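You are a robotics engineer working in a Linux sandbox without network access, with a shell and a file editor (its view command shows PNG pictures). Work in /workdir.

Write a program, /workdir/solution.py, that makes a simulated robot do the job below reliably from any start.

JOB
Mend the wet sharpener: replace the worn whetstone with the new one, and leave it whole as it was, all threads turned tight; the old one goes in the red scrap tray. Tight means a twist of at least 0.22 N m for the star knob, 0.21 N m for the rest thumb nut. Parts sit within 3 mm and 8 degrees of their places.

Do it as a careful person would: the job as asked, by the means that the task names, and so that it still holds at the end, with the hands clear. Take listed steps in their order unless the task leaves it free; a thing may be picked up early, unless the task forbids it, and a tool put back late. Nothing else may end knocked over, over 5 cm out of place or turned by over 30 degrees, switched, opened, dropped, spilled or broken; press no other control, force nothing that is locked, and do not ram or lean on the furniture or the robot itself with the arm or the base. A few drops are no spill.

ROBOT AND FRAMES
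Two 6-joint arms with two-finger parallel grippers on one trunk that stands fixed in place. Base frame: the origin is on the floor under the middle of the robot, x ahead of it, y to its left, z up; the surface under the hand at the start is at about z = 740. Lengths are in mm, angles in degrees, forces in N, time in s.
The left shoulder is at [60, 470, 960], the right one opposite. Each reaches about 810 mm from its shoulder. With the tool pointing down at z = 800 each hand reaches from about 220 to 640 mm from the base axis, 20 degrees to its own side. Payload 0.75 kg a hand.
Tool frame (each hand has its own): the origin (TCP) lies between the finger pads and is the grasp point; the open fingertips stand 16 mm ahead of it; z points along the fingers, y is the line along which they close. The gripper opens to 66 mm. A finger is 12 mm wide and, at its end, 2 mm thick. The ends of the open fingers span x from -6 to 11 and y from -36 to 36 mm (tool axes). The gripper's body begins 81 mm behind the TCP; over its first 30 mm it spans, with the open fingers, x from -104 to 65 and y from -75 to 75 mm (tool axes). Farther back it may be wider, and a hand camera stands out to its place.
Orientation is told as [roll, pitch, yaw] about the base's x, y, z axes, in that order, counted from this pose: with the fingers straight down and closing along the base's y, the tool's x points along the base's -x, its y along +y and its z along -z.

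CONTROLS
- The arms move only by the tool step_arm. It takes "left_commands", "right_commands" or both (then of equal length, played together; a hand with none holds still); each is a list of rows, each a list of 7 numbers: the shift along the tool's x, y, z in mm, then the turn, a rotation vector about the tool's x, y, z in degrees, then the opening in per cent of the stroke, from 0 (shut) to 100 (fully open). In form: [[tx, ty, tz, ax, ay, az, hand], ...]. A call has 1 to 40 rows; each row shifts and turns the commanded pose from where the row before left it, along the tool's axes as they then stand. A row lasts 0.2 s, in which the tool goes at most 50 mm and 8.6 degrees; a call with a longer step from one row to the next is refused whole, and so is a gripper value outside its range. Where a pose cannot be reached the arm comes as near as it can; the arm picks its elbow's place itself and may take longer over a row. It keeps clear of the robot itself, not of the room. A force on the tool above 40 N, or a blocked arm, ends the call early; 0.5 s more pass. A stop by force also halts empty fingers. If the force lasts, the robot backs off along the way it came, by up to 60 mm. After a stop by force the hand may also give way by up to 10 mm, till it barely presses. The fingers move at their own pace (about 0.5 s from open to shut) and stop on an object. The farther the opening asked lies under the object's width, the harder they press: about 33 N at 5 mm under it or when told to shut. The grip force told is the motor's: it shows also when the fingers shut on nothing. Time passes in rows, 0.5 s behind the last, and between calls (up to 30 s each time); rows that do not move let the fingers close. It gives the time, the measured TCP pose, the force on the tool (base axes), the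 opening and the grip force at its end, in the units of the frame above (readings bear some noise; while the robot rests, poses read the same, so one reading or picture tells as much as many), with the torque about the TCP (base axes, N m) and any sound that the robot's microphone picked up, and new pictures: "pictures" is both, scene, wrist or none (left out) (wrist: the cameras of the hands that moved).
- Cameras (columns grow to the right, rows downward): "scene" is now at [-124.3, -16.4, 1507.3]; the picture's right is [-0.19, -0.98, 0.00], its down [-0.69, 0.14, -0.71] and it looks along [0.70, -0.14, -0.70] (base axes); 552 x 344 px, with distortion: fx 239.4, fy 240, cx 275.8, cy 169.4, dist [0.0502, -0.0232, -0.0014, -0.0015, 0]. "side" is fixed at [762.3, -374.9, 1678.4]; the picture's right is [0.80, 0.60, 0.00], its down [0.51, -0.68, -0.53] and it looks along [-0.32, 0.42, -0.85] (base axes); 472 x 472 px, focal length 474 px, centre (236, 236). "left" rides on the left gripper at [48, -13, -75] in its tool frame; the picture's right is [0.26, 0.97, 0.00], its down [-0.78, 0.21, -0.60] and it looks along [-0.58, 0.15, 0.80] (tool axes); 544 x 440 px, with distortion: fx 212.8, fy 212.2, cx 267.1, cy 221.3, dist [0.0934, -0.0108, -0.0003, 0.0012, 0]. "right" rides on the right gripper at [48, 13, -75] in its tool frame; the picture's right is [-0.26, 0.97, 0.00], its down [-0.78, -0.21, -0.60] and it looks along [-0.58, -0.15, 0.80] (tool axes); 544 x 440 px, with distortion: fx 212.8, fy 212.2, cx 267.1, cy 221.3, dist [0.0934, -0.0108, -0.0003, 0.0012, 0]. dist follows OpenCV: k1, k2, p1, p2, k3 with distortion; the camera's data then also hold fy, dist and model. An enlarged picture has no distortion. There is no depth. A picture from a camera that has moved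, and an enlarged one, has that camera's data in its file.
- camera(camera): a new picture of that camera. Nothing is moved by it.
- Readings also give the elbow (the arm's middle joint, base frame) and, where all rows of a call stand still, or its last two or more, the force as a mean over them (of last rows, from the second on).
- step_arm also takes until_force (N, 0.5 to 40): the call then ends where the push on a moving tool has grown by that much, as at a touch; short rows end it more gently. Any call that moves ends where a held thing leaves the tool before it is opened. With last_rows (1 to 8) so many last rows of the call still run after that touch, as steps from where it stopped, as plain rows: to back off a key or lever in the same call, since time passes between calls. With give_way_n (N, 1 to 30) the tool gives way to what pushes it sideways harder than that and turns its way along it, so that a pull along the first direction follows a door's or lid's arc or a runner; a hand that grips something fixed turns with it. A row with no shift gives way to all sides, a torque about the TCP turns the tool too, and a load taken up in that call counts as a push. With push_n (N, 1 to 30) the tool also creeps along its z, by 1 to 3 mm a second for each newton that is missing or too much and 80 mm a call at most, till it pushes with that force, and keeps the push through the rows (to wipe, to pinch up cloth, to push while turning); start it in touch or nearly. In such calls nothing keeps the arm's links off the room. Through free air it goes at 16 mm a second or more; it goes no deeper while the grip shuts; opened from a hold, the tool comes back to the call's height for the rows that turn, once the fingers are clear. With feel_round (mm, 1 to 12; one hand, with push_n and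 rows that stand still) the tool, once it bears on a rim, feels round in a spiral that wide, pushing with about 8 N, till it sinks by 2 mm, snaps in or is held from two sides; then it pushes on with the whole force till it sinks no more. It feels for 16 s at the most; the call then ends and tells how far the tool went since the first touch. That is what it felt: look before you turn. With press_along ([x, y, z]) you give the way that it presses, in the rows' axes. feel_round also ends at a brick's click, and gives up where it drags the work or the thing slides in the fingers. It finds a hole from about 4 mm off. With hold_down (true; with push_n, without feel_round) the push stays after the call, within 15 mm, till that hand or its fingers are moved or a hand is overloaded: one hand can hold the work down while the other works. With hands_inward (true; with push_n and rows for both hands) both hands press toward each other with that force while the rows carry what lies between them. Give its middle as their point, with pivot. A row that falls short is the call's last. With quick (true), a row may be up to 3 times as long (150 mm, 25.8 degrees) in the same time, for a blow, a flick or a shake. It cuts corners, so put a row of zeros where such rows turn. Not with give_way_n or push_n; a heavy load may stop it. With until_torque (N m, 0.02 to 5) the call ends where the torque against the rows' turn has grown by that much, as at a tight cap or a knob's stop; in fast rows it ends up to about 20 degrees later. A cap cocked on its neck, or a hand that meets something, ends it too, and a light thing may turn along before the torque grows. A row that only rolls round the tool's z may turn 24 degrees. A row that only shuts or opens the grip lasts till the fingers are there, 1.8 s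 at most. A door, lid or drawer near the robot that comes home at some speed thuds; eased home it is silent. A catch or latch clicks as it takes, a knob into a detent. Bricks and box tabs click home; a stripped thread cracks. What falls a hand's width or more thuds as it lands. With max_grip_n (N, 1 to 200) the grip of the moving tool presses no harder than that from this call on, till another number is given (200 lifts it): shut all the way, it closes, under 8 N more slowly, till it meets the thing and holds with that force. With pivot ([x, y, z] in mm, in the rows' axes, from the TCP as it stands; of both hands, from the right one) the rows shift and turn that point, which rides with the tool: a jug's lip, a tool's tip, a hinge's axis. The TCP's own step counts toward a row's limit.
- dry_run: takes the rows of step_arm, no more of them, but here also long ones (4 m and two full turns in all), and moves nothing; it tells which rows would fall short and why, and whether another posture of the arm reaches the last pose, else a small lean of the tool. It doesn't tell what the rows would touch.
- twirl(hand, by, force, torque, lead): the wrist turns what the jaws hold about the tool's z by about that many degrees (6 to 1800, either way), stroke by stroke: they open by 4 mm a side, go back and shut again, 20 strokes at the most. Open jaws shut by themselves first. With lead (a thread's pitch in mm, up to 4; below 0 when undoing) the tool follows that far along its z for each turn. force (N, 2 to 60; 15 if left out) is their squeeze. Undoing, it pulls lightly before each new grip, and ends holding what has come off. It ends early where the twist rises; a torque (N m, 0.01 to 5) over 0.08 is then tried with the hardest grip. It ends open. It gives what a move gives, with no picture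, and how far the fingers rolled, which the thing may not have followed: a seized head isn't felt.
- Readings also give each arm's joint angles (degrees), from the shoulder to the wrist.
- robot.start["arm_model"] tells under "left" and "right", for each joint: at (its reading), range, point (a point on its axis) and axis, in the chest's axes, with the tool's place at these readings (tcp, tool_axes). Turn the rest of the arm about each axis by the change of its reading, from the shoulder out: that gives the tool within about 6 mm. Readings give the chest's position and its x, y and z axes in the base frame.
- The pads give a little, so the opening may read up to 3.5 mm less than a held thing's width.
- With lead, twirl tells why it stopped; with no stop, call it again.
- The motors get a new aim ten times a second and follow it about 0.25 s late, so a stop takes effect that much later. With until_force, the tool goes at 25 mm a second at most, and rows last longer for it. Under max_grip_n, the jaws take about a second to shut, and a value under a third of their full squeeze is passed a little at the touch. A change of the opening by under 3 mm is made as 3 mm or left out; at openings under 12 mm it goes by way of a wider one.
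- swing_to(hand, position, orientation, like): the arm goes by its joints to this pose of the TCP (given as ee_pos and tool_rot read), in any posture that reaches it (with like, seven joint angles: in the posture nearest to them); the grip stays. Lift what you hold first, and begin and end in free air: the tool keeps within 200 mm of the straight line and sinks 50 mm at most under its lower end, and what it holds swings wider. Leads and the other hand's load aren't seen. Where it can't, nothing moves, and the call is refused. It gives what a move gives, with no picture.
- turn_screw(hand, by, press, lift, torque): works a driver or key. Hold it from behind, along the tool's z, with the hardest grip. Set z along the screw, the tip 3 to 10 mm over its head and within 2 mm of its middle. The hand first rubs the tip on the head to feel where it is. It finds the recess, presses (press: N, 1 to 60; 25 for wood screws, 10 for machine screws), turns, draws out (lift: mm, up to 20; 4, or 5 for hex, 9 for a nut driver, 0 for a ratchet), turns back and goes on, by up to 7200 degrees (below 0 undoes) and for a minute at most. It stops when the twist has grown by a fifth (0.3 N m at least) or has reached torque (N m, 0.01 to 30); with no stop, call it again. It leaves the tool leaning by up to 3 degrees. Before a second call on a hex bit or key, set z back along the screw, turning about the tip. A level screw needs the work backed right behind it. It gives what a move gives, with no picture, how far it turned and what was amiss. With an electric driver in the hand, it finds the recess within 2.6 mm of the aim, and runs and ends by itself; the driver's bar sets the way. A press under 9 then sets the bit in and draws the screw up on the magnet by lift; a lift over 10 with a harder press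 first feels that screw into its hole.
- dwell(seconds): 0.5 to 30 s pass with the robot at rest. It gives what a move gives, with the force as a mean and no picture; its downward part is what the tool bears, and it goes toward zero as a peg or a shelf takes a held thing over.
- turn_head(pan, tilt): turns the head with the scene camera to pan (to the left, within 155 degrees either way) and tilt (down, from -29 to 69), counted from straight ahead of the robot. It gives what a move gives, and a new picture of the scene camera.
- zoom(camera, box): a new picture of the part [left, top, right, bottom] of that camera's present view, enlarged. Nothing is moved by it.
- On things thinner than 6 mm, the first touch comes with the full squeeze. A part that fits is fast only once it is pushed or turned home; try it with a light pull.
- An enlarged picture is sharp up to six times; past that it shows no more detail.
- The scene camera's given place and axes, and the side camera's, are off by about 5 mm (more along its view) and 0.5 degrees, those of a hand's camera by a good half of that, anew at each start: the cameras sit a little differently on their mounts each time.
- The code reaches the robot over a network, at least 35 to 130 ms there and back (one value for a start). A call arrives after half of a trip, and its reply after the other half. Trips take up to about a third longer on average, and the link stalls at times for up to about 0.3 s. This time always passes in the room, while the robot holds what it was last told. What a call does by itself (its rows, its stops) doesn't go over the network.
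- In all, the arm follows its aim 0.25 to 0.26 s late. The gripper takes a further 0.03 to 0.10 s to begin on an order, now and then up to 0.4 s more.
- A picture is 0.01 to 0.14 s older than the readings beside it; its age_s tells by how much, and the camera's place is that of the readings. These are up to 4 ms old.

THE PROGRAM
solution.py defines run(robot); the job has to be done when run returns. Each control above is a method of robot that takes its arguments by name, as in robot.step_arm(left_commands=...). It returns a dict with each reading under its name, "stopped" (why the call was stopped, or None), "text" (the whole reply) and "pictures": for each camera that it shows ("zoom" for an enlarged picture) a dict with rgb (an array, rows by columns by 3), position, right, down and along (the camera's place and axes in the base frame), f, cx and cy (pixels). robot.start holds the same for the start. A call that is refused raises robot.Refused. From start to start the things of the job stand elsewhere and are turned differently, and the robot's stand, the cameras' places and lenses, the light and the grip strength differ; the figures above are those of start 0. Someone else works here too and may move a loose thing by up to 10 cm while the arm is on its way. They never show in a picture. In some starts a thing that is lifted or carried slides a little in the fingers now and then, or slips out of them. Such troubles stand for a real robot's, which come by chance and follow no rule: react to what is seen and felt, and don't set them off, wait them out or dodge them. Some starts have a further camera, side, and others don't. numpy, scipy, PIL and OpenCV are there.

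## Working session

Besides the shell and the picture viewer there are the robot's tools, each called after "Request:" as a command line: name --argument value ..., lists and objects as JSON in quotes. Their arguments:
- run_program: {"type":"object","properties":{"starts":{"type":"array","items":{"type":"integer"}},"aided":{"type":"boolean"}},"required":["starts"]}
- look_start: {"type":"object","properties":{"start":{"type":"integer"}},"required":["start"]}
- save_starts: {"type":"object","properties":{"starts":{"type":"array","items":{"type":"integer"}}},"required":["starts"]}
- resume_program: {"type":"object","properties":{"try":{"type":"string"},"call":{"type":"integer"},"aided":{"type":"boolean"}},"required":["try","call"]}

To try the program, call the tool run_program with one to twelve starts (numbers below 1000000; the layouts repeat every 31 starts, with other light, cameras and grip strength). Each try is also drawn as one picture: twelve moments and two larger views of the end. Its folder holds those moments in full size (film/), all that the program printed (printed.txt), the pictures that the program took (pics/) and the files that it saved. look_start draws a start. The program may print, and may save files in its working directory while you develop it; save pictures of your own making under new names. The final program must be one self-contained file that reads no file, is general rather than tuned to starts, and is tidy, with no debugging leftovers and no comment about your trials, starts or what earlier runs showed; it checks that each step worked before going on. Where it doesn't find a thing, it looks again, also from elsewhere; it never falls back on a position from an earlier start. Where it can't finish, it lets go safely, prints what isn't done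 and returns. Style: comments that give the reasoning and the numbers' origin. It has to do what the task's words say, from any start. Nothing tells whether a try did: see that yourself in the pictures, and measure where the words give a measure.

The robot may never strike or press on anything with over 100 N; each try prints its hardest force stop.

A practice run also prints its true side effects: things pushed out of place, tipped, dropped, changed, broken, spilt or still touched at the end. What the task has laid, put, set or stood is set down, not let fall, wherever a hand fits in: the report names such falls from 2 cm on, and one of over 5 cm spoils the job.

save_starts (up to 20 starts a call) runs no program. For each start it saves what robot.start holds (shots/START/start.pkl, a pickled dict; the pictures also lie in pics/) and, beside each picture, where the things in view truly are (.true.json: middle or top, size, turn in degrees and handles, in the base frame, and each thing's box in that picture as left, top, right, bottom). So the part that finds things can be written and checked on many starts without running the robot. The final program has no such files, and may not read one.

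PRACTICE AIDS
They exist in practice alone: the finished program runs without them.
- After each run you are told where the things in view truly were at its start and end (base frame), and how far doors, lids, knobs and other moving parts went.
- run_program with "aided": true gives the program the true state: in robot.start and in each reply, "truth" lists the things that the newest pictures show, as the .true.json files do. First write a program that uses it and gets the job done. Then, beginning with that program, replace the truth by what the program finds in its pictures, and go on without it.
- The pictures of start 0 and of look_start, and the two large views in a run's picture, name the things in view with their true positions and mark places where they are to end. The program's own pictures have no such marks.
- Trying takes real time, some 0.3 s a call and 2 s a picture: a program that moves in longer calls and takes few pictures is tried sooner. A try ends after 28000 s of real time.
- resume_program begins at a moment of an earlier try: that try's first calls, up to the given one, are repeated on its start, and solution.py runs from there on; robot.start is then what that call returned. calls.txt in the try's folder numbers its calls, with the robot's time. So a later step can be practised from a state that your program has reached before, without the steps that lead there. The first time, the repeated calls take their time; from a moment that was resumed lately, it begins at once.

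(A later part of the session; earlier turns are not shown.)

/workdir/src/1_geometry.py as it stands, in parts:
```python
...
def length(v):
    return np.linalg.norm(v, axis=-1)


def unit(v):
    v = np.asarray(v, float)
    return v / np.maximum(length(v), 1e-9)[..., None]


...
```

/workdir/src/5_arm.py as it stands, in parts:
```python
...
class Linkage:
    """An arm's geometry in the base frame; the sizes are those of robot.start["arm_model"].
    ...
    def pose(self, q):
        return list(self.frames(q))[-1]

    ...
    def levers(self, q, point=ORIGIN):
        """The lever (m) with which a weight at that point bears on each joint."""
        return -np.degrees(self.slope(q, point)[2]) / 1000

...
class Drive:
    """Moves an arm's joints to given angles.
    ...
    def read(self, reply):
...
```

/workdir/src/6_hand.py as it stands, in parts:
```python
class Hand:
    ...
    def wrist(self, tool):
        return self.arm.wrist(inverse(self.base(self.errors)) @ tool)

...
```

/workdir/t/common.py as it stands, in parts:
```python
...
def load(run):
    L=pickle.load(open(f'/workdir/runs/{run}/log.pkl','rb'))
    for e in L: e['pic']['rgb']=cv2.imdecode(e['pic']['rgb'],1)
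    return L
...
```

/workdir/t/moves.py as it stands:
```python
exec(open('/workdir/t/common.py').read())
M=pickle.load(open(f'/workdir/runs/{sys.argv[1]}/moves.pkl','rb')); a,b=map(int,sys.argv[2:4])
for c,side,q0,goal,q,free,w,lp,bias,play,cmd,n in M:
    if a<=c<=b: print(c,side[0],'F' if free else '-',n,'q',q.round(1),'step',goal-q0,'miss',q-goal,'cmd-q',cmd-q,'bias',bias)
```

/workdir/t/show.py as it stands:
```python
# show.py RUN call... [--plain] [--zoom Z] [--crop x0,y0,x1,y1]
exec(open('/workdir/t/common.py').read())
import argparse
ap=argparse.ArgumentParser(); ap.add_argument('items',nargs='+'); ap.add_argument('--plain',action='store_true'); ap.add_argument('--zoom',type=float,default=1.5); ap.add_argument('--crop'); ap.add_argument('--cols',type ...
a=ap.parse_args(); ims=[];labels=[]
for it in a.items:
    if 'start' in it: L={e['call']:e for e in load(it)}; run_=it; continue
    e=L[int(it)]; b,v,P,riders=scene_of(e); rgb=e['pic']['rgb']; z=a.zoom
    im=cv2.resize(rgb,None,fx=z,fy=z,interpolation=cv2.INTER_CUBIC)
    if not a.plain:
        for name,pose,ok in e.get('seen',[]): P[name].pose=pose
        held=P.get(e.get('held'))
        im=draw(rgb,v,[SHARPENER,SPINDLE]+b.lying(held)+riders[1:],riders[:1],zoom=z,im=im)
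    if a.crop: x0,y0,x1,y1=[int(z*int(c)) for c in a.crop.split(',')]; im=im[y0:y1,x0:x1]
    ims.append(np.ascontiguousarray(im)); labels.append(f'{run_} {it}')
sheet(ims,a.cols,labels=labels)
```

Request:
run_program --starts '[0,5,2,7]' --aided true

```text
start 0: the program ran to its end; ended at 805 s after 462 calls; force stops 0; side effects: worn stone is still touched; picture: runs/027_start0/film.png
truly, at the start (base frame, mm): new whetstone middle [500.0, 325.0, 774.0], turned -90.0 degrees; stone flange middle [415.0, 50.0, 864.0], turned -90.0 degrees; tool rest middle [368.0, 50.0, 874.0], turned -90.0 degrees; drip feeder middle [507.0, 50.0, 891.0], turned -90.0 degrees; star knob middle [415.0, 50.0, 881.0], turned -90.0 degrees; rest thumb nut middle [368.0, 145.0, 881.0], turned -90.0 degrees; rest thumb nut middle [368.0, -45.0, 881.0], turned -90.0 degrees; worn whetstone middle [415.0, 50.0, 847.0], turned -90.0 degrees; red scrap tray top [485.0, -225.0, 756.0], turned 90.0 degrees; wet sharpener middle [440.0, 50.0, 820.0], turned -90.0 degrees; sharpener board middle [445.0, 50.0, 752.0], turned -90.0 degrees; red scrap tray middle [485.0, -225.0, 763.0], turned -90.0 degrees
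truly, at the end (base frame, mm): new whetstone middle [500.0, 326.0, 774.0], turned -90.0 degrees; stone flange middle [322.0, 337.0, 759.0], turned -147.0 degrees; tool rest middle [371.0, 326.0, 761.0], turned -90.0 degrees; drip feeder middle [324.0, 432.0, 788.0], turned 180.0 degrees; star knob middle [515.0, 131.0, 837.0], turned -72.0 degrees; rest thumb nut middle [322.0, 235.0, 760.0], turned 121.0 degrees; rest thumb nut middle [321.0, -179.0, 760.0], turned -36.0 degrees; worn whetstone middle [439.0, 55.0, 900.0], turned -85.0 degrees; red scrap tray top [485.0, -224.0, 756.0], turned 90.0 degrees; wet sharpener middle [440.0, 51.0, 820.0], turned -90.0 degrees; sharpener board middle [445.0, 51.0, 752.0], turned -90.0 degrees; red scrap tray middle [485.0, -224.0, 763.0], turned -90.0 degrees; sharpener leaflet middle [751.0, 140.0, 873.0], turned -100.0 degrees; green boot sock middle [475.0, 708.0, 743.0], its own corners (two of the hem, then the upper outer ends) [[303.0, 753.0, 746.0], [476.0, 622.0, 741.0], [663.0, 716.0, 742.0], [624.0, 787.0, 745.0]], the middle of its top edge [462.0, 720.0, 742.0], 100% lying open
0.4  0.2] yaw -0.0/3.0 tilt 0.3/0
 434   settle 1 tol 1.5 [ 0.09 -0.73 -5.6 ] -> [-0.22 -0.29  0.64 -0.15  0.13  0.26]
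 436   slide True 15:(0.1,0.6,0.3) 4:(-2.5,1.7,-3.5) rot [0.2  0.25 0.14] F [-1.4, -2.7, 6.6]
 437   look r 0.88 175 innov [ 0.16 -0.27 -0.2   0.19 -0.15  0.03] at [ 36. -29. 114.]
 437   seen worn stone 0.95 556 [10.63 12.59 91.43] err [-0.4 -0.4  0.4] yaw -0.0/3.0 tilt 0.2/0
 441   settle 4 tol 0.9 [-2.39  2.15 -7.67] -> [-3.21  0.91 -6.99 -0.27  0.53 -0.1 ]
Trying to put the worn stone in the scrap tray: something holds the hand back.
 445   travel [ 31. -28. 149.] tilt 24 yaw 30 miss [ 0.55 -0.27  5.    0.47 -0.29  0.42] bias [-0.09 -0.13 -0.    0.3   0.03 -0.25] play [ 0.12  0.13  0.18 -0.07  0.08  0.02]
 446   look r 0.94 192 innov [ 0.02 -0.01  0.16  0.01  0.04 -0.  ] at [ 33. -27. 133.]
 446   seen worn stone 0.96 585 [11.25 12.11 91.21] err [-0.8 -0.8  0.2] yaw -0.0/2.0 tilt 0.3/0
 448   slide True 15:(-0.5,1.4,2.5) 4:(1.1,1.5,1.7) rot [ 0.62 -0.34 -0.29] F [-2.7, -3.3, 4.3]
 449   look r 0.88 172 innov [ 0.1  -0.08 -0.46  0.26 -0.32  0.04] at [ 32. -29. 110.]
 449   seen worn stone 0.93 573 [11.18 12.26 91.19] err [-0.8 -0.7  0.2] yaw -0.0/2.0 tilt 0.3/0
 457   settle 8 tol 0.9 [ 1.54  2.01 -4.06] -> [-1.9   2.   -0.38  0.12 -0.09  0.24]
 459   took worn stone 40.2 33.1 [ 8.93 44.33 25.17]
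 461   slide True 4:(-4.1,-1.5,-0.1) 7:(-3.8,-2.3,1.3) rot [-0.85  0.43  0.21] F [-0.4, -3.0, -10.6]
 462 STOPPED stopped in row 11 (right hand): the arm was blocked; the commanded pose is now the measured one
Trying to put the worn stone in the scrap tray: stopped in row 11 (right hand): the arm was blocked; the commanded pose is now the measured one.
Giving up: no attempt worked. Not done: put the worn stone in the scrap tray; fit the new stone; fit the stone flange; fit the star knob; tighten the star knob; fit the tool rest; fit the right thumb nut; tighten the right thumb nut; fit the left thumb nut; tighten the left thumb nut; fit the drip feeder.
 462 ===== None let go t 805.1 wall 1369
Trying to let go: the hand cannot get it there as it holds it.
Trying to let go: the hand cannot get it there as it holds it.
Trying to let go: the hand cannot get it there as it holds it.
Trying to let go: the hand cannot get it there as it holds it.
Trying to let go: the hand cannot get it there as it holds it.
Trying to let go: the hand cannot get it there as it holds it.
The hand is not clear of the work: no attempt worked.
 462 END t 805.1 wall 1371

start 5: the program ran to its end; ended at 611 s after 361 calls; force stops 0; side effects: stone knob is still touched; picture: runs/027_start5/film.png
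truly, at the start (base frame, mm): new whetstone middle [550.0, 125.0, 774.0], turned -90.0 degrees; stone flange middle [465.0, -150.0, 864.0], turned -90.0 degrees; tool rest middle [418.0, -150.0, 874.0], turned -90.0 degrees; drip feeder middle [557.0, -150.0, 891.0], turned -90.0 degrees; star knob middle [465.0, -150.0, 881.0], turned -90.0 degrees; rest thumb nut middle [418.0, -55.0, 881.0], turned -90.0 degrees; rest thumb nut middle [418.0, -245.0, 881.0], turned -90.0 degrees; worn whetstone middle [465.0, -150.0, 847.0], turned -90.0 degrees; red scrap tray top [535.0, -425.0, 756.0], turned 90.0 degrees; wet sharpener middle [490.0, -150.0, 820.0], turned -90.0 degrees; sharpener board middle [495.0, -150.0, 752.0], turned -90.0 degrees
truly, at the end (base frame, mm): new whetstone middle [550.0, 125.0, 774.0], turned -90.0 degrees; stone flange middle [465.0, -150.0, 864.0], turned -90.0 degrees; tool rest middle [418.0, -425.0, 761.0], turned -90.0 degrees; drip feeder middle [372.0, -531.0, 788.0], turned 0.0 degrees; star knob middle [566.0, -230.0, 854.0], turned 72.0 degrees; rest thumb nut middle [372.0, -337.0, 760.0], turned 76.0 degrees; rest thumb nut middle [372.0, -378.0, 760.0], turned 61.0 degrees; worn whetstone middle [465.0, -150.0, 847.0], turned -90.0 degrees; red scrap tray top [535.0, -425.0, 756.0], turned 90.0 degrees; wet sharpener middle [490.0, -150.0, 820.0], turned -90.0 degrees; sharpener board middle [495.0, -150.0, 752.0], turned -90.0 degrees; red scrap tray middle [535.0, -425.0, 763.0], turned -90.0 degrees; sharpener leaflet middle [797.0, -129.0, 873.0], turned -93.0 degrees; green boot sock middle [525.0, 508.0, 743.0], its own corners (two of the hem, then the upper outer ends) [[353.0, 553.0, 746.0], [526.0, 422.0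, 741.0], [713.0, 516.0, 742.0], [674.0, 586.0, 745.0]], the middle of its top edge [512.0, 520.0, 742.0], 100% lying open; green boot sock middle [525.0, 636.0, 743.0], its own corners (two of the hem, then the upper outer ends) [[353.0, 681.0, 746.0], [526.0, 550.0, 741.0], [713.0, 644.0, 742.0], [674.0, 714.0, 745.0]], the middle of its top edge [512.0, 648.0, 742.0], 100% lying open
 0.03 -0.05] bias [ 0.03  0.23 -0.07  0.09  0.18  0.14] play [ 0.1   0.1   0.18 -0.07 -0.04  0.07]
 351   look r 0.84 451 innov [-0.08  0.25 -0.05 -0.07  0.02  0.07] at [ 99. -81.  87.]
 351   held star knob 0.33 17 [0. 0. 0. 0. 0. 0.] err [ 0.4 -0.7 -0.2] yaw 72.0/162.0 tilt 0.1/1
Trying to let go: the star knob is not seen in the fingers.
 352   travel [ 99. -78. 113.] tilt 0 yaw 126 miss [0.43 1.01 0.34 0.1  0.11 0.3 ] bias [ 0.03  0.21 -0.04  0.04  0.14  0.19] play [ 0.1   0.11  0.19 -0.09 -0.03  0.04]
 353   look r 0.84 464 innov [ 0.18  0.02  0.14 -0.02  0.01 -0.02] at [100. -81.  90.]
 353   held star knob 0.4 23 [0. 0. 0. 0. 0. 0.] err [-0.4 -0.8 -1.3] yaw 71.7/161.0 tilt 0.1/1
Trying to let go: the star knob is not seen in the fingers.
 354   travel [ 99. -78. 113.] tilt 0 yaw 126 miss [ 0.48  0.28 -0.54 -0.12  0.04 -0.03] bias [ 0.02  0.19 -0.02  0.06  0.12  0.17] play [ 0.1   0.12  0.2  -0.1  -0.02  0.03]
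 355   look r 0.84 464 innov [ 0.35 -0.07  0.23  0.08 -0.05 -0.01] at [ 99. -81.  91.]
 355   held star knob 0.35 19 [0. 0. 0. 0. 0. 0.] err [-0.2 -0.8 -1.6] yaw 72.0/162.0 tilt 0.2/1
Trying to let go: the star knob is not seen in the fingers.
 356   travel [ 99. -78. 113.] tilt 0 yaw 126 miss [-0.12 -1.37  0.6  -0.02  0.2  -0.03] bias [ 0.07  0.2  -0.02  0.04  0.08  0.19] play [ 0.08  0.12  0.2  -0.1  -0.05  0.02]
 357   look r 0.83 453 innov [ 0.91  0.48 -0.09  0.09 -0.24  0.02] at [101. -78.  91.]
 357   held star knob 0.31 17 [0. 0. 0. 0. 0. 0.] err [-1.5 -0.3 -1.3] yaw 72.0/162.0 tilt 0.3/0
Trying to let go: the star knob is not seen in the fingers.
 358   travel [ 99. -78. 113.] tilt 0 yaw 126 miss [ 1.51 -0.04  1.8   0.19 -0.19 -0.11] bias [0.1  0.2  0.01 0.03 0.07 0.19] play [ 0.1   0.12  0.19 -0.09 -0.04  0.03]
 359   look r 0.85 469 innov [-0.92 -0.07  0.13 -0.04  0.16  0.03] at [ 98. -81.  90.]
 359   held star knob 0.27 14 [0. 0. 0. 0. 0. 0.] err [-0.5 -0.5 -0.9] yaw 72.1/162.0 tilt 0.5/1
Trying to let go: the star knob is not seen in the fingers.
 360   travel [ 99. -78. 113.] tilt 0 yaw 126 miss [ 0.17  0.62 -0.4   0.   -0.05  0.1 ] bias [0.09 0.19 0.01 0.03 0.08 0.19] play [ 0.09  0.11  0.19 -0.1  -0.04  0.03]
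 361   look r 0.84 462 innov [-0.04 -0.5  -0.02 -0.06  0.06 -0.07] at [101. -80.  91.]
 361   held star knob 0.42 24 [0. 0. 0. 0. 0. 0.] err [-0.4 -0.4 -0.7] yaw 71.9/162.0 tilt 0.2/1
Trying to let go: the star knob is not seen in the fingers.
The hand is not clear of the work: no attempt worked.
 361 END t 610.9 wall 1008

start 2: the program ran to its end; ended at 747 s after 477 calls; force stops 0; side effects: worn stone is still touched; worn stone does not stay where it was left; picture: runs/027_start2/film.png
truly, at the start (base frame, mm): new whetstone middle [500.0, 275.0, 774.0], turned -90.0 degrees; stone flange middle [415.0, 0.0, 864.0], turned -90.0 degrees; tool rest middle [368.0, 0.0, 874.0], turned -90.0 degrees; drip feeder middle [507.0, 0.0, 891.0], turned -90.0 degrees; star knob middle [415.0, 0.0, 881.0], turned -90.0 degrees; rest thumb nut middle [368.0, 95.0, 881.0], turned -90.0 degrees; rest thumb nut middle [368.0, -95.0, 881.0], turned -90.0 degrees; worn whetstone middle [415.0, 0.0, 847.0], turned -90.0 degrees; red scrap tray top [485.0, -275.0, 756.0], turned 90.0 degrees; wet sharpener middle [440.0, 0.0, 820.0], turned -90.0 degrees; sharpener board middle [445.0, 0.0, 752.0], turned -90.0 degrees; red scrap tray middle [485.0, -275.0, 763.0], turned -90.0 degrees
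truly, at the end (base frame, mm): new whetstone middle [500.0, 275.0, 774.0], turned -90.0 degrees; stone flange middle [322.0, 289.0, 759.0], turned -106.0 degrees; tool rest middle [371.0, 276.0, 761.0], turned -90.0 degrees; drip feeder middle [302.0, -361.0, 788.0], turned -89.0 degrees; star knob middle [517.0, 78.0, 837.0], turned 0.0 degrees; rest thumb nut middle [321.0, 186.0, 760.0], turned 34.0 degrees; rest thumb nut middle [320.0, -232.0, 760.0], turned -15.0 degrees; worn whetstone middle [427.0, 18.0, 893.0], turned -88.0 degrees; red scrap tray top [485.0, -275.0, 756.0], turned 90.0 degrees; wet sharpener middle [440.0, 0.0, 820.0], turned -90.0 degrees; sharpener board middle [445.0, 0.0, 752.0], turned -90.0 degrees; red scrap tray middle [485.0, -275.0, 763.0], turned -90.0 degrees; sharpener leaflet middle [755.0, -19.0, 873.0], turned -103.0 degrees; green boot sock middle [475.0, 658.0, 743.0], its own corners (two of the hem, then the upper outer ends) [[303.0, 703.0, 746.0], [476.0, 572.0, 741.0], [663.0, 666.0, 742.0], [624.0, 736.0, 745.0]], the middle of its top edge [462.0, 670.0, 742.0], 100% lying open; green boot sock middle [475.0, 786.0, 743.0], its own corners (two of the hem, then the upper outer ends) [[303.0, 831.0, 746.0], [476.0, 700.0, 741.0], [663.0, 794.0, 742.0], [624.0, 864.0, 745.0]], the middle of its top edge [462.0, 798.0, 742.0], 100% lying open
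4] yaw 0.0/1.0 tilt 0.2/0
 450   settle 1 tol 1.5 [-0.75  0.03 -3.47] -> [ 0.21 -0.29  0.6  -0.01  0.12 -0.18]
 454   slide False 15:(-1.0,0.9,1.6) 4:(-3.5,2.3,-4.0) rot [-0.03  0.15  0.31] F [-0.6, -2.3, 6.5]
Trying to put the worn stone in the scrap tray: the fingers came down on something.
 458   travel [ 30. -27. 149.] tilt 24 yaw 30 miss [ 0.48  0.72  1.11  0.17 -0.01 -0.23] bias [-0.17  0.03 -0.05 -0.05  0.01 -0.35] play [ 0.    0.02  0.04 -0.05  0.04  0.05]
 459   look r 0.94 191 innov [-0.62  0.02  0.1   0.25  0.1   0.01] at [ 31. -27. 135.]
 459   seen worn stone 0.96 562 [11.16 12.61 91.34] err [-0.8 -0.4  0.3] yaw -0.0/1.0 tilt 0.2/0
 461   settle 2 tol 1.5 [ 2.78  0.91 -3.08] -> [-0.53 -1.18 -0.01 -0.09  0.05  0.13]
 463   slide True 15:(-0.4,1.0,-0.2) 4:(-1.9,1.6,-3.0) rot [-0.06 -0.07  0.2 ] F [0.3, -3.1, 3.9]
 464   look r 0.92 178 innov [-0.19 -0.36  0.04  0.21 -0.    0.06] at [ 35. -28. 112.]
 464   seen worn stone 0.95 538 [11.2 12.7 91.4] err [-0.8 -0.3  0.4] yaw -0.0/1.0 tilt 0.2/0
 472   settle 8 tol 0.9 [-0.92  2.19 -6.43] -> [-3.1   2.14 -0.92  0.06  0.08  0.29]
 474   took worn stone 39.8 33.2 [10.09 45.09 24.55]
 476   slide True 4:(-1.4,-1.1,0.9) 7:(1.5,-3.9,-4.2) rot [-0.7   0.38 -0.36] F [-3.2, -5.9, -10.8]
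 477 STOPPED stopped in row 7 (right hand): the arm was blocked; the commanded pose is now the measured one
Trying to put the worn stone in the scrap tray: stopped in row 7 (right hand): the arm was blocked; the commanded pose is now the measured one.
Trying to put the worn stone in the scrap tray: the hand cannot get it there as it holds it.
Trying to put the worn stone in the scrap tray: the hand cannot get it there as it holds it.
Giving up: no attempt worked. Not done: put the worn stone in the scrap tray; fit the new stone; fit the stone flange; fit the star knob; tighten the star knob; fit the tool rest; fit the right thumb nut; tighten the right thumb nut; fit the left thumb nut; tighten the left thumb nut; fit the drip feeder.
 477 ===== None let go t 746.9 wall 1249
Trying to let go: the hand cannot get it there as it holds it.
Trying to let go: the hand cannot get it there as it holds it.
Trying to let go: the hand cannot get it there as it holds it.
Trying to let go: the hand cannot get it there as it holds it.
Trying to let go: the hand cannot get it there as it holds it.
Trying to let go: the hand cannot get it there as it holds it.
The hand is not clear of the work: no attempt worked.
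 477 END t 746.9 wall 1250

start 7: the program ran to its end; ended at 835 s after 477 calls; force stops 0; side effects: none; picture: runs/027_start7/film.png
truly, at the start (base frame, mm): new whetstone middle [450.0, 325.0, 774.0], turned -90.0 degrees; stone flange middle [365.0, 50.0, 864.0], turned -90.0 degrees; tool rest middle [318.0, 50.0, 874.0], turned -90.0 degrees; drip feeder middle [457.0, 50.0, 891.0], turned -90.0 degrees; star knob middle [365.0, 50.0, 881.0], turned -90.0 degrees; rest thumb nut middle [318.0, 145.0, 881.0], turned -90.0 degrees; rest thumb nut middle [318.0, -45.0, 881.0], turned -90.0 degrees; worn whetstone middle [365.0, 50.0, 847.0], turned -90.0 degrees; red scrap tray top [435.0, -225.0, 756.0], turned 90.0 degrees; wet sharpener middle [390.0, 50.0, 820.0], turned -90.0 degrees; sharpener board middle [395.0, 50.0, 752.0], turned -90.0 degrees; red scrap tray middle [435.0, -225.0, 763.0], turned -90.0 degrees; sharpener leaflet middle [684.0, 86.0, 873.0], turned -86.0 degrees
truly, at the end (base frame, mm): new whetstone middle [450.0, 325.0, 774.0], turned -90.0 degrees; stone flange middle [272.0, 338.0, 759.0], turned -150.0 degrees; tool rest middle [322.0, 325.0, 761.0], turned -90.0 degrees; drip feeder middle [272.0, 432.0, 788.0], turned 180.0 degrees; star knob middle [465.0, 130.0, 837.0], turned -144.0 degrees; rest thumb nut middle [270.0, 234.0, 760.0], turned 47.0 degrees; rest thumb nut middle [271.0, -178.0, 760.0], turned -28.0 degrees; worn whetstone middle [373.0, 66.0, 853.0], turned -87.0 degrees; red scrap tray top [435.0, -225.0, 756.0], turned 90.0 degrees; green boot sock middle [425.0, 708.0, 743.0], its own corners (two of the hem, then the upper outer ends) [[253.0, 753.0, 746.0],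 [426.0, 622.0, 741.0], [613.0, 716.0, 742.0], [574.0, 786.0, 745.0]], the middle of its top edge [412.0, 720.0, 742.0], 100% lying open
y [ 0.2   0.11  0.02  0.01  0.03 -0.05]
 454   look r 0.85 145 innov [-0.46 -0.25  0.17  0.15  0.13 -0.03] at [ 34. -20. 155.]
 454   UNSEEN worn stone 0.15 89 [ 10.87  17.98 104.14] err [ 3.4  2.5 13.1] yaw -0.1/3.0 tilt 4.3/0 BAD
 454   UNSEEN worn stone 0.22 136 [  5.16   9.85 107.43] err [-2.2 -5.4 16.4] yaw -0.2/3.0 tilt 5.5/0 BAD
 456   look r 0.92 175 innov [-0.3  -0.31 -0.32 -0.03 -0.12 -0.01] at [ 33. -18. 226.]
 456   UNSEEN worn stone 0.3 118 [  7.43  14.51 108.76] err [-0.5 -0.8 17.7] yaw -0.1/3.0 tilt 3.8/0 BAD
 456   UNSEEN worn stone 0.31 129 [  6.28  11.96 113.46] err [-1.4 -3.  22.4] yaw -0.2/3.0 tilt 6.2/0 BAD
 456   seen worn stone 1.0 356 [ 8.19 15.38 91.6 ] err [ 0.2 -0.6  0.6] yaw -0.0/3.0 tilt 0.4/0
 458   travel [ 28. -25. 149.] tilt 24 yaw 30 miss [-0.85  0.69  0.41 -0.22  0.02 -0.23] bias [-0.1  -0.02 -0.18  0.08  0.35 -0.54] play [ 0.15  0.09 -0.    0.01  0.02 -0.03]
 459   look r 0.93 203 innov [-0.2   0.07  0.51  0.2   0.1  -0.02] at [ 31. -26. 136.]
 459   seen worn stone 0.97 557 [ 8.15 15.28 91.16] err [ 0.2 -0.7  0.2] yaw -0.0/3.0 tilt 0.2/0
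 461   settle 2 tol 1.5 [-0.42  2.   -4.6 ] -> [ 1.14  0.26  1.53  0.09 -0.29  0.21]
 465   slide False 15:(-2.5,-0.1,-3.0) 4:(-6.3,-1.2,-10.7) rot [-1.12  0.92  0.46] F [2.6, -0.2, 8.3]
Trying to put the worn stone in the scrap tray: the fingers came down on something.
 469   travel [ 28. -25. 149.] tilt 24 yaw 30 miss [-1.29  0.1  -0.73 -0.03  0.2  -0.1 ] bias [-0.02 -0.01 -0.09  0.06  0.28 -0.52] play [ 0.11  0.1  -0.04 -0.02 -0.02 -0.  ]
 470   look r 0.91 197 innov [ 0.13 -0.08  0.2   0.13  0.03  0.04] at [ 32. -24. 137.]
 470   seen worn stone 0.98 569 [ 8.2  15.23 91.06] err [ 0.2 -0.7  0.1] yaw -0.0/3.0 tilt 0.3/0
 471   settle 1 tol 1.5 [-0.83  0.23 -5.58] -> [ 0.37 -0.91 -0.26 -0.01  0.08  0.2 ]
 476   slide False 15:(-2.4,-0.0,-2.6) 4:(-7.3,0.3,-8.9) rot [-1.03  0.81  0.55] F [4.0, 0.4, 6.7]
Trying to put the worn stone in the scrap tray: the fingers came down on something.
Giving up: no attempt worked. Not done: put the worn stone in the scrap tray; fit the new stone; fit the stone flange; fit the star knob; tighten the star knob; fit the tool rest; fit the right thumb nut; tighten the right thumb nut; fit the left thumb nut; tighten the left thumb nut; fit the drip feeder.
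 477   travel [-106. -588.  291.] tilt 1 yaw -5 miss [-1.47 -1.68 -2.04  0.31 -0.02  0.26] bias [ 0.62  0.02 -0.32 -0.08  0.41  0.48] play [ 0.11  0.1  -0.01 -0.02 -0.02 -0.02]
 477 END t 834.7 wall 1417
```

```bash
cd /workdir; awk '/===== 9/,/===== 12/' runs/027_start0/printed.txt | sed 's/ bias.*//' | cut -c1-200 | head -75; grep -h "Trying" runs/027*/printed.txt | sort | uniq -c
```

```text
 238 ===== 9 take off the star knob t 465.5 wall 770
 239   travel [  0.   0. 174.] tilt 0 yaw -36 miss [ 0.99 -1.68  1.33 -0.37 -0.37  0.01]
 240   look l 0.94 1006 innov [-0.   -0.41  0.46  0.09  0.   -0.09] at [ -3.   3. 161.]
 240   seen star knob 1.0 45 [ -0.03  -0.06 118.93] err [-0.1 -0.1  0.4] yaw -18.2/0.0 tilt 0.3/0
 242   settle 2 tol 1.5 [ 1.23 -2.26 -2.36] -> [ 0.01  0.49  1.04 -0.18 -0.05 -0.25]
 245   slide True 20:(-0.6,-0.6,2.0) 11:(-0.8,-0.5,1.6) 2:(0.1,-0.2,-0.9) rot [-0.06 -0.06 -0.03] F [2.7, -1.4, 1.0]
 246   look l 0.91 997 innov [-0.23  0.04 -0.   -0.12 -0.07  0.04] at [ -2.   1. 133.]
 297   slide True 6:(-2.0,0.8,-2.2) 33:(0.1,0.3,-0.7) rot [0.05 0.14 0.05] F [0.5, 0.1, -1.2]
 298   look l 0.96 912 innov [ 0.02 -0.06 -0.2   0.1   0.08  0.04] at [ -2.   0. 164.]
 298   seen star knob 0.77 36 [  0.09  -0.15 126.39] err [ 0.1 -0.3 -0.1] yaw -32.3/56.0 tilt 1.1/0
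 299   travel [  1.  -1. 182.] tilt 6 yaw -50 miss [ 0.25  0.16 -0.21  0.   -0.07 -0.37]
 300   look l 0.95 923 innov [-0.03  0.01 -0.02  0.07  0.13  0.04] at [ -0.   0. 171.]
 300   seen star knob 0.87 39 [  0.07  -0.2  126.57] err [ 0.  -0.2  0.1] yaw -33.7/56.0 tilt 0.3/0
 301   settle 1 tol 1.5 [ 0.16 -0.26 -6.2 ] -> [-0.06 -0.01 -0.31 -0.05 -0.03  0.12]
 303   slide True 16:(-0.6,0.0,-0.3) 4:(-0.1,0.5,-0.2) rot [ 0.16  0.01 -0.16] F [0.5, 0.0, 1.5]
 304   look l 0.93 861 innov [ 0.26 -0.13  0.14 -0.23 -0.18  0.11] at [ -0.  -0. 141.]
 304   seen star knob 0.86 50 [ -0.05  -0.22 126.51] err [-0.  -0.3  0. ] yaw -34.0/56.0 tilt 0.2/0
 307   settle 3 tol 0.9 [-0.05 -0.03 -3.99] -> [-0.41  0.45 -1.78  0.28  0.27 -0.02]
 309   took star knob 33.8 32.9 [ 2.94  0.01 24.14]
 312   slide True 5:(-0.7,0.8,-2.4) 10:(1.1,-0.7,1.1) 14:(0.1,0.4,-0.8) rot [-0.15 -0.24 -0.01] F [0.3, -0.9, -1.9]
 314   travel [100.  80. 114.] tilt 6 yaw -90 miss [ 0.38  0.73 -2.35  0.09  0.06  0.34]
 315   look l 0.84 191 innov [ 0.29 -0.32  0.31  0.09  0.11 -0.11] at [99. 80. 91.]
 315   held star knob 0.76 44 [ 0.11 -0.05  0.44 -0.08  0.1  -0.14] err [-0.5 -0.7 -0.6] yaw -72.2/18.0 tilt 0.2/0
 316   settle 1 tol 1.5 [ 1.54 -0.3  -9.9 ] -> [ 0.16  0.34 -0.01 -0.03 -0.01  0.01]
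 318   slide True 1:(-0.3,-0.3,-0.6) -2:(0.1,-0.2,-0.5) rot [ 0.09  0.2  -0.01] F [-0.8, 1.3, 0.6]
 322   slide True 6:(0.1,0.2,0.3) 33:(0.8,0.5,0.4) rot [ 0.27  0.04 -0.05] F [1.5, -1.0, -1.4]
 323   look l 0.77 270 innov [-0.16 -0.33 -0.24  0.14 -0.02 -0.06] at [100.  80. 122.]
 323   seen star knob 0.75 33 [99.49 80.48 73.75] err [ 0.4 -0.5 -0.7] yaw -71.7/18.0 tilt 0.4/0
 323 ===== 10 take off the stone flange t 604.5 wall 981
 325   travel [  2.  -1. 154.] tilt 0 yaw -15 miss [-1.08  1.42 -0.13  0.27  0.16 -0.07]
 326   look l 0.96 1010 innov [ 0.07  0.28  0.09  0.13  0.01 -0.03] at [  1.  -3. 144.]
 326   seen stone flange 0.97 107 [  0.51   0.07 104.29] err [ 0.5 -0.  -0.7] yaw -0.0/0.0 tilt 0.8/0
 327   settle 1 tol 1.5 [-0.73  2.6  -8.04] -> [-0.34  1.05  0.33  0.22  0.15  0.04]
 329   slide True 12:(0.0,0.6,0.1) 4:(-0.1,0.3,1.0) rot [-0.08 -0.   -0.01] F [-0.5, -0.8, 0.9]
 330   look l 0.95 1039 innov [ 0.22 -0.2   0.15 -0.11 -0.21  0.02] at [  0.  -1. 118.]
 330   seen stone flange 0.96 108 [  0.8   -0.   104.01] err [ 0.7 -0.1 -1. ] yaw -0.0/0.0 tilt 1.2/0
 331   settle 1 tol 0.9 [ 0.55  0.52 -2.96] -> [0.22 0.59 1.32 0.18 0.06 0.01]
 333   took stone flange 24.3 33.4 [ 1.22 -0.45 21.91]
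 341   slide True 5:(-0.3,0.9,-0.5) 9:(-0.0,0.5,0.7) 14:(0.4,-0.2,1.6) 18:(0.6,-0.4,1.6) 23:(0.6,-0.2,3.3) 28:(0.4,0.1,1.4) 32:(-0.1,0.3,0.5) 37:(-0.6,0.5,1.1) rot [0.07 0.07 0.01] F [1.9, -2.2, -2.2]
 343   travel [-93. 287.  36.] tilt 0 yaw -75 miss [-0.53 -0.23  0.08  0.15 -0.06  0.1 ]
 344   look l 0.0 0 innov [0. 0. 0. 0. 0. 0.] at [-94. 288.  14.]
 344   held stone flange 0.84 97 [ 1.67  0.25  4.87 -0.26  0.46  0.  ] err [-0.8 -0.1  1. ] yaw -60.1/-57.0 tilt 0.4/0
 345   settle 1 tol 1.5 [-0.25 -1.91 -4.04] -> [ 0.15  0.24 -0.11 -0.17  0.03  0.15]
 347   slide True 1:(-0.6,1.4,-0.8) -2:(-0.7,1.6,-2.5) rot [ 0.2   0.23 -0.11] F [-1.7, 0.2, 11.4]
 351   slide True 6:(0.3,-0.2,-0.0) 26:(0.2,-0.8,0.7) rot [-0.44 -0.05  0.03] F [-0.6, 0.4, -2.3]
 352   look l 0.94 30 innov [-0.45 -0.08 -0.13  0.03  0.12  0.11] at [-92. 286.  42.]
 352   seen stone flange 0.84 98 [-92.48 285.96   0.04] err [ 0.4 -0.   0. ] yaw -59.9/-57.0 tilt 0.7/0
 352 ===== 11 put the worn stone in the scrap tray t 649.1 wall 1058
 353   travel [-156.  494.  289.] tilt 3 yaw 1 miss [ 1.79  0.17 -0.82 -0.02  0.17  0.03]
 355   travel [ 30. -34. 143.] tilt 24 yaw 45 miss [ 0.74  0.11 -1.13  0.09 -0.32  0.23]
 356   look r 0.91 726 innov [-0.08 -0.15  0.89  0.23  0.12  0.16] at [ 31. -32. 131.]
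 356   seen worn stone 0.97 585 [-0.06 -0.2  85.29] err [-0.1 -0.2  0.3] yaw 0.0/0.0 tilt 0.2/0
 358   settle 2 tol 1.5 [ 0.43 -0.24 -5.62] -> [ 0.45  0.87  1.59  0.15 -0.04 -0.26]
 360   slide True 15:(0.2,0.2,-0.8) 4:(-0.2,0.3,-0.8) rot [-0.16 -0.05  0.38] F [-0.6, 0.6, 1.9]
 361   look r 0.91 717 innov [ 0.26  0.3  -0.21  0.07 -0.1   0.09] at [ 32. -32. 105.]
 361   seen worn stone 0.95 589 [-0.   -0.19 85.28] err [-0.  -0.2  0.3] yaw 0.0/0.0 tilt 0.1/0
 362   settle 1 tol 0.9 [-0.23  0.18 -5.1 ] -> [ 0.12  0.5   0.46  0.06 -0.2   0.11]
 364   took worn stone 40.5 33.1 [ 7.81 45.1  23.94]
 368   slide False 4:(-5.9,-8.6,-24.4) 9:(-4.4,-7.7,-22.3) rot [-2.69  1.41  0.24] F [0.1, 0.1, -4.3]
Trying to put the worn stone in the scrap tray: it does not come free.
 374   travel [ 35. -26. 169.] tilt 28 yaw 44 miss [-1.12 -0.02 -3.59 -0.17  0.1   0.28]
 375   look r 0.85 138 innov [ 0.18 -0.67  0.21  0.14  0.24  0.01] at [ 38. -23. 162.]
 375   UNSEEN worn stone 0.16 93 [  5.79   8.23 112.83] err [-0.5 -0.3 23.8] yaw -0.2/1.0 tilt 3.3/6 BAD
 375   UNSEEN worn stone 0.2 108 [  2.34   8.67 105.97] err [-4.  -0.4 16.9] yaw -0.3/1.0 tilt 6.2/6 BAD
 377   look r 0.86 173 innov [-0.05  0.08  0.29 -0.04  0.08  0.13] at [ 38. -22. 236.]
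 377   UNSEEN worn stone 0.21 69 [  6.96   9.89 106.51] err [ 0.4  1.2 17.5] yaw -0.2/1.0 tilt 5.1/6 BAD
 377   UNSEEN worn stone 0.39 117 [  1.33   7.32 101.36] err [-4.6 -1.6 12.3] yaw -0.2/1.0 tilt 5.4/6 BAD
 377   seen worn stone 1.0 290 [ 5.33  7.45 89.46] err [0.  0.4 0.4] yaw -0.2/1.0 tilt 6.5/6
 379   travel [ 27. -30. 149.] tilt 18 yaw 31 miss [-0.76 -0.66 -0.41 -0.13  0.02 -0.03]
 380   look r 0.89 208 innov [ 0.69  0.08 -0.86 -0.08 -0.06 -0.02] at [ 30. -29. 141.]
 380   seen worn stone 0.97 572 [ 4.7   7.16 89.98] err [-0.7  0.   0.9] yaw -0.2/1.0 tilt 6.1/6
 383   settle 3 tol 1.5 [-1.88 -1.34 -8.47] -> [-0.5   0.13 -1.57 -0.19  0.23 -0.04]
 385   slide True 15:(-0.4,1.2,0.4) 4:(-0.6,1.1,0.6) rot [0.24 0.08 0.12] F [0.6, 0.6, 1.6]
 386   look r 0.86 179 innov [ 0.12 -0.01  0.24  0.49 -0.22  0.07] at [ 28. -32. 112.]
 386   seen worn stone 0.94 570 [ 4.8   7.31 89.88] err [-0.6  0.2  0.8] yaw -0.2/1.0 tilt 6.0/6
     12 Trying to let go: the hand cannot get it there as it holds it.
      6 Trying to let go: the star knob is not seen in the fingers.
      6 Trying to put the worn stone in the scrap tray: it does not come free.
      2 Trying to put the worn stone in the scrap tray: something holds the hand back.
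      1 Trying to put the worn stone in the scrap tray: stopped in row 11 (right hand): the arm was blocked; the commanded pose is now the measured one.
      1 Trying to put the worn stone in the scrap tray: stopped in row 7 (right hand): the arm was blocked; the commanded pose is now the measured one.
      6 Trying to put the worn stone in the scrap tray: the fingers came down on something.
      2 Trying to put the worn stone in the scrap tray: the hand cannot get it there as it holds it.
      1 Trying to take off the drip feeder: it does not come free.
      6 Trying to take off the star knob: the star knob is not seen in the fingers.
```

```bash
cd /workdir && for s in 0 2 7; do c=$(grep -m1 "took worn" runs/027_start$s/printed.txt | awk '{print $1}'); echo start $s; python t/moves.py 027_start$s $((c-3)) $((c+7)) | sed 's/ bias.*//'; grep -A1 -m1 "took worn" runs/027_start$s/printed.txt; done; grep -h -B3 "Trying to take off the drip" runs/027*/printed.txt | cut -c1-250
```

```text
start 0
361 r - 1 q [53.2 42.8 64.8 -4.1 46.  10.5] step [0. 0. 0. 0. 0. 0.] miss [ 0.   -0.01  0.05 -0.01 -0.21 -0.04] cmd-q [-0.11 -1.7  -0.57 -0.14  0.12  0.44]
362 r F 2 q [53.2 43.3 64.8 -4.  45.8 10.2] step [ 0.03  0.48  0.07 -0.04 -0.36 -0.32] miss [-0.05  0.04 -0.03  0.13  0.15  0.01] cmd-q [-0.09 -0.8   0.08 -0.25 -0.41  0.1 ]
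364 r - 1 q [53.2 43.3 64.5 -4.1 45.7 10.3] step [0. 0. 0. 0. 0. 0.] miss [ 0.05 -0.07 -0.28 -0.08  0.09  0.13] cmd-q [-0.16 -3.68 -1.47  0.35 -1.48  0.8 ]
365 r - 3 q [53.2 41.5 63.2 -3.9 45.6 10.4] step [-0.   -0.31 -0.3   0.04  0.61 -0.06] miss [-0.01 -1.47 -1.02  0.13 -0.68  0.25] cmd-q [-0.1  -3.23 -1.31  0.2  -0.54  0.41]
366 r - 12 q [53.2 41.2 63.4 -3.6 46.1 10.4] step [ 0.01  1.18  0.7  -0.09  1.3  -0.31] miss [-0.02 -1.41 -0.48  0.42 -0.78  0.29] cmd-q [-0.09 -1.42 -0.75 -0.22 -0.47  0.38]
367 r - 12 q [53.2 41.1 63.5 -3.6 45.7 10.3] step [ 0.02  1.41  0.48 -0.42  0.78 -0.29] miss [-0.02 -1.52 -0.4   0.4  -1.21  0.19] cmd-q [-0.11 -1.32 -0.79 -0.2  -0.03  0.46]
368 r - 13 q [53.2 41.1 63.4 -3.6 46.  10.3] step [ 0.02  1.52  0.4  -0.4   1.21 -0.19] miss [-0.03 -1.54 -0.52  0.41 -0.94  0.18] cmd-q [-0.1  -1.3  -0.71 -0.19 -0.31  0.47]
369 r - 5 q [53.2 41.6 64.  -3.9 44.5 10.3] step [ 0.03  2.14  1.13 -0.49 -0.28 -0.06] miss [-0.02 -1.7  -0.51  0.21 -1.17  0.1 ] cmd-q [-0.12 -1.11 -0.67 -0.02 -0.39  0.57]
370 r - 1 q [53.2 41.6 64.1 -3.9 45.  10.3] step [0. 0. 0. 0. 0. 0.] miss [-0.02  0.04  0.08 -0.    0.47 -0.04] cmd-q [-0.09 -1.79 -0.6  -0.15 -0.63  0.44]
 364   took worn stone 40.5 33.1 [ 7.81 45.1  23.94]
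 368   slide False 4:(-5.9,-8.6,-24.4) 9:(-4.4,-7.7,-22.3) rot [-2.69  1.41  0.24] F [0.1, 0.1, -4.3]
start 2
406 r - 6 q [48.1 36.4 77.  -0.1 43.6  2.9] step [ 0.04  0.67  0.8  -0.08 -1.36  0.17] miss [-0.04  0.28  0.03  0.19 -0.27 -0.16] cmd-q [ 0.39 -0.91  0.38 -0.22 -0.54  0.39]
407 r - 1 q [48.1 36.4 77.  -0.1 43.5  2.9] step [0. 0. 0. 0. 0. 0.] miss [ 0.    0.01 -0.   -0.   -0.1   0.  ] cmd-q [ 0.03 -1.52 -0.12  0.03 -0.55 -0.07]
409 r - 1 q [48.1 36.4 77.1  0.2 43.   2.8] step [0. 0. 0. 0. 0. 0.] miss [ 0.01  0.01 -0.    0.28 -0.27 -0.1 ] cmd-q [ 0.02 -3.41 -1.28  0.28 -1.45  0.5 ]
410 r - 3 q [48.1 34.8 75.7  0.4 43.1  2.7] step [ 0.   -0.35 -0.27  0.02  0.62 -0.03] miss [ 0.01 -1.2  -1.12  0.21 -0.55 -0.05] cmd-q [ 0.02 -3.09 -0.7   0.34 -1.02  0.48]
411 r - 11 q [48.1 34.6 76.2  0.8 42.9  2.6] step [-0.01  0.86  0.83 -0.19  1.18  0.02] miss [-0.02 -1.05 -0.3   0.61 -1.35 -0.1 ] cmd-q [ 0.07 -1.49 -0.47 -0.08 -0.25  0.49]
412 r - 10 q [48.1 34.6 76.3  0.9 42.9  2.8] step [ 0.02  1.05  0.3  -0.61  1.35  0.1 ] miss [-0.03 -1.06 -0.2   0.66 -1.35  0.07] cmd-q [ 0.04 -1.48 -0.58 -0.15 -0.26  0.63]
413 r - 9 q [48.  34.6 76.1  0.9 43.2  2.3] step [ 0.03  1.06  0.2  -0.66  1.35 -0.07] miss [-0.05 -1.06 -0.47  0.68 -1.08 -0.42] cmd-q [ 0.06 -1.49 -0.31 -0.16 -0.49  0.56]
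414 r - 4 q [48.1 34.9 76.7  0.6 41.6  2.7] step [ 0.05  1.75  1.02 -0.72 -0.16  0.47] miss [-0.05 -1.46 -0.38  0.42 -1.43 -0.09] cmd-q [ 0.39 -1.05 -0.37  0.07 -0.45  0.8 ]
415 r - 1 q [48.1 34.9 76.7  0.4 41.8  2.7] step [0. 0. 0. 0. 0. 0.] miss [ 0.01  0.    0.02 -0.18  0.2   0.03] cmd-q [ 0.03 -1.55 -0.16  0.22 -0.9  -0.1 ]
 409   took worn stone 40.5 33.4 [ 9.16 45.11 25.44]
 413   slide False 4:(-6.4,-8.2,-20.7) 9:(-4.5,-7.1,-16.1) rot [-2.25  1.39 -0.11] F [-1.1, -0.8, -3.7]
start 7
386 r - 1 q [57.4 38.2 72.9 -7.1 46.  11. ] step [0. 0. 0. 0. 0. 0.] miss [-0.   -0.01  0.05  0.2   0.    0.02] cmd-q [-0.05 -1.61 -0.28 -0.35 -0.34  0.28]
387 r F 2 q [57.4 38.4 73.5 -7.8 44.9 11.7] step [ 0.05  0.29  0.57 -0.74 -1.34  0.36] miss [-0.03 -0.12 -0.03  0.07  0.2   0.33] cmd-q [ 0.3  -0.56  0.24 -0.27 -0.61  0.21]
389 r - 1 q [57.4 38.4 73.3 -7.6 44.7 11.6] step [0. 0. 0. 0. 0. 0.] miss [-0.03  0.02 -0.18  0.17 -0.19 -0.22] cmd-q [-0.02 -3.54 -1.22 -0.04 -1.34  0.89]
390 r - 3 q [57.4 36.9 72.1 -6.8 44.4 11.2] step [-0.   -0.34 -0.28  0.07  0.61 -0.1 ] miss [ 0.03 -1.22 -0.93  0.75 -0.92 -0.31] cmd-q [-0.08 -3.25 -0.93 -0.58 -0.55  0.8 ]
391 r - 11 q [57.4 36.7 72.  -7.2 45.3 11.7] step [-0.03  0.89  0.63 -0.68  1.54  0.22] miss [ 0.01 -1.06 -0.71  0.28 -0.63  0.32] cmd-q [-0.03 -1.54 -0.26 -0.2  -0.87  0.54]
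392 r - 11 q [57.4 36.7 72.  -7.1 45.  11.5] step [-0.01  1.06  0.71 -0.28  0.63 -0.32] miss [ 0.03 -1.05 -0.72  0.4  -0.92  0.11] cmd-q [-0.07 -1.56 -0.26 -0.32 -0.55  0.38]
393 r - 11 q [57.4 36.7 72.  -7.  45.  11.4] step [-0.03  1.05  0.72 -0.4   0.92 -0.11] miss [ 0.02 -1.06 -0.76  0.46 -0.95 -0.06] cmd-q [-0.04 -1.55 -0.22 -0.37 -0.54  0.54]
394 r - 4 q [57.4 37.1 72.4 -7.5 43.7 11.9] step [-0.02  1.73  1.33 -0.6  -0.28  0.26] miss [ 0.02 -1.33 -0.92  0.13 -1.    0.34] cmd-q [-0.04 -1.25 -0.05 -0.05 -0.59  0.52]
395 r - 1 q [57.4 37.1 72.4 -7.3 43.9 11.9] step [0. 0. 0. 0. 0. 0.] miss [-0.01  0.01  0.03  0.17  0.23 -0.02] cmd-q [-0.04 -1.63 -0.26 -0.33 -0.66  0.22]
 389   took worn stone 40.6 33.3 [ 8.41 44.94 25.54]
 393   slide False 4:(-3.3,-10.2,-20.9) 9:(-3.5,-8.8,-18.1) rot [-2.55  1.14 -0.03] F [-0.4, 1.3, -3.5]
  34   settle 1 tol 0.9 [ 1.84 -0.59 -1.42] -> [ 0.31  0.01  0.07 -0.04 -0.11 -0.16]
  36   took drip feeder 49.0 32.6 [-9.25 -0.58 53.87]
  41   slide False 5:(-0.7,1.1,-3.5) 9:(-1.6,1.9,-5.4) 14:(-0.1,1.6,-3.6) rot [ 0.4  0.1 -0. ] F [-0.7, 0.4, 0.2]
Trying to take off the drip feeder: it does not come free.
```

```bash
cd /workdir && cat > t/load.py <<'EOF'
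exec(open('/workdir/t/common.py').read())
rows={}
for run in sys.argv[1:]:
    M=pickle.load(open(f'/workdir/runs/{run}/moves.pkl','rb')); lifting=False; wl=0
    for c,side,q0,goal,q,free,w,lp,bias,play,cmd,n in M:
        arm=Linkage(1 if side=='left' else -1,(0,0,960))
        if w!=wl: lifting=w>0; wl=w; first=True; continue
        if free: lifting=False
        if lifting:
            e=arm.pose(q)[:3,3]-arm.pose(goal)[:3,3]; rad=unit(arm.wrist(arm.pose(q))*(1,1,0))
            key=(w,round(length(lp)/15))
            rows.setdefault(key,[]).append(np.r_[(q-goal)[[1,2,3,4]],(w*arm.levers(q,lp)/Drive.STIFFNESS)[[1,2,3,4]],e[2],e@rad])
for k,r in sorted(rows.items()): r=np.array(r); print(k,len(r),'miss',np.median(r[:,:4],0),'ff',np.median(r[:,4:8],0),'dz,drad',np.median(r[:,8:],0))
EOF
python t/load.py 026_start{0,2,5} 027_start{0,2,5,7}; python t/show.py 027_start5 $(grep -m1 "held star" runs/027_start5/printed.txt | awk '{print $1}') 361 027_start0 315 323 --zoom 3 --crop 130,80,400,300; grep -B12 -m1 "Trying" runs/027_start5/printed.txt | cut -c1-170
```

```text
(0.2, 1) 14 miss [ 0.05 -0.34 -0.02  0.34] ff [ 0.07  0.04 -0.   -0.  ] dz,drad [1.65 0.28]
(0.3, 1) 66 miss [ 0.04 -0.04 -0.01  0.08] ff [ 0.1   0.06 -0.   -0.  ] dz,drad [ 0.18 -0.01]
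(0.4, 1) 24 miss [ 0.14 -0.03  0.    0.05] ff [ 0.16  0.08 -0.   -0.  ] dz,drad [-0.3  -0.05]
(1.0, 1) 77 miss [-0.04 -0.18 -0.01  0.02] ff [ 0.4   0.21 -0.03  0.02] dz,drad [1.58 0.61]
(4.5, 3) 34 miss [-1.06 -0.6   0.21 -0.93] ff [ 1.98  1.22 -0.32  1.21] dz,drad [16.45  7.2 ]
 324   look r 0.97 932 innov [ 0.14  0.1   0.01 -0.02  0.05  0.03] at [  0.  -0. 173.]
 324   seen star knob 0.77 34 [  0.19   0.29 125.4 ] err [ 0.3  0.3 -1.1] yaw -30.9/60.0 tilt 0.6/0
 325   settle 1 tol 1.5 [-0.26  0.57 -9.93] -> [ 0.05 -0.26 -0.34  0.02 -0.05  0.01]
 327   slide True 16:(0.1,-0.1,0.2) 4:(0.5,0.8,0.9) rot [ 0.19 -0.06 -0.05] F [1.1, 0.4, 0.9]
 328   look r 0.9 863 innov [-0.1  -0.02  0.04 -0.28 -0.16  0.01] at [ -1.  -1. 138.]
 328   seen star knob 0.78 45 [  0.3    0.19 125.76] err [ 0.4  0.2 -0.7] yaw -30.7/60.0 tilt 0.5/0
 330   settle 2 tol 0.9 [ 1.24  1.58 -1.61] -> [ 0.12  0.55 -1.    0.23 -0.08  0.37]
 332   took star knob 33.9 33.5 [ 2.28  0.18 23.18]
 336   slide True 4:(-1.1,-0.7,-2.9) 8:(0.6,0.7,-2.9) 11:(-0.5,-0.2,-1.2) 15:(-0.9,-0.4,-0.9) rot [ 0.06  0.02 -0.02] F [-0.2, 0.8, -1.1]
 338   travel [ 99. -78. 113.] tilt 0 yaw 126 miss [-0.97 -0.6  -0.21  0.12  0.   -0.1 ] bias [ 0.05  0.33 -0.13  0.17  0.35  0.16] play [ 0.1   0.09  0.16 -0.04 -0.09  0
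 339   look r 0.84 461 innov [-0.    0.63  0.21 -0.11  0.06  0.09] at [101. -80.  89.]
 339   held star knob 0.42 24 [0. 0. 0. 0. 0. 0.] err [-0.3 -0.1 -1.5] yaw 72.1/162.0 tilt 0.2/1
Trying to take off the star knob: the star knob is not seen in the fingers.
```

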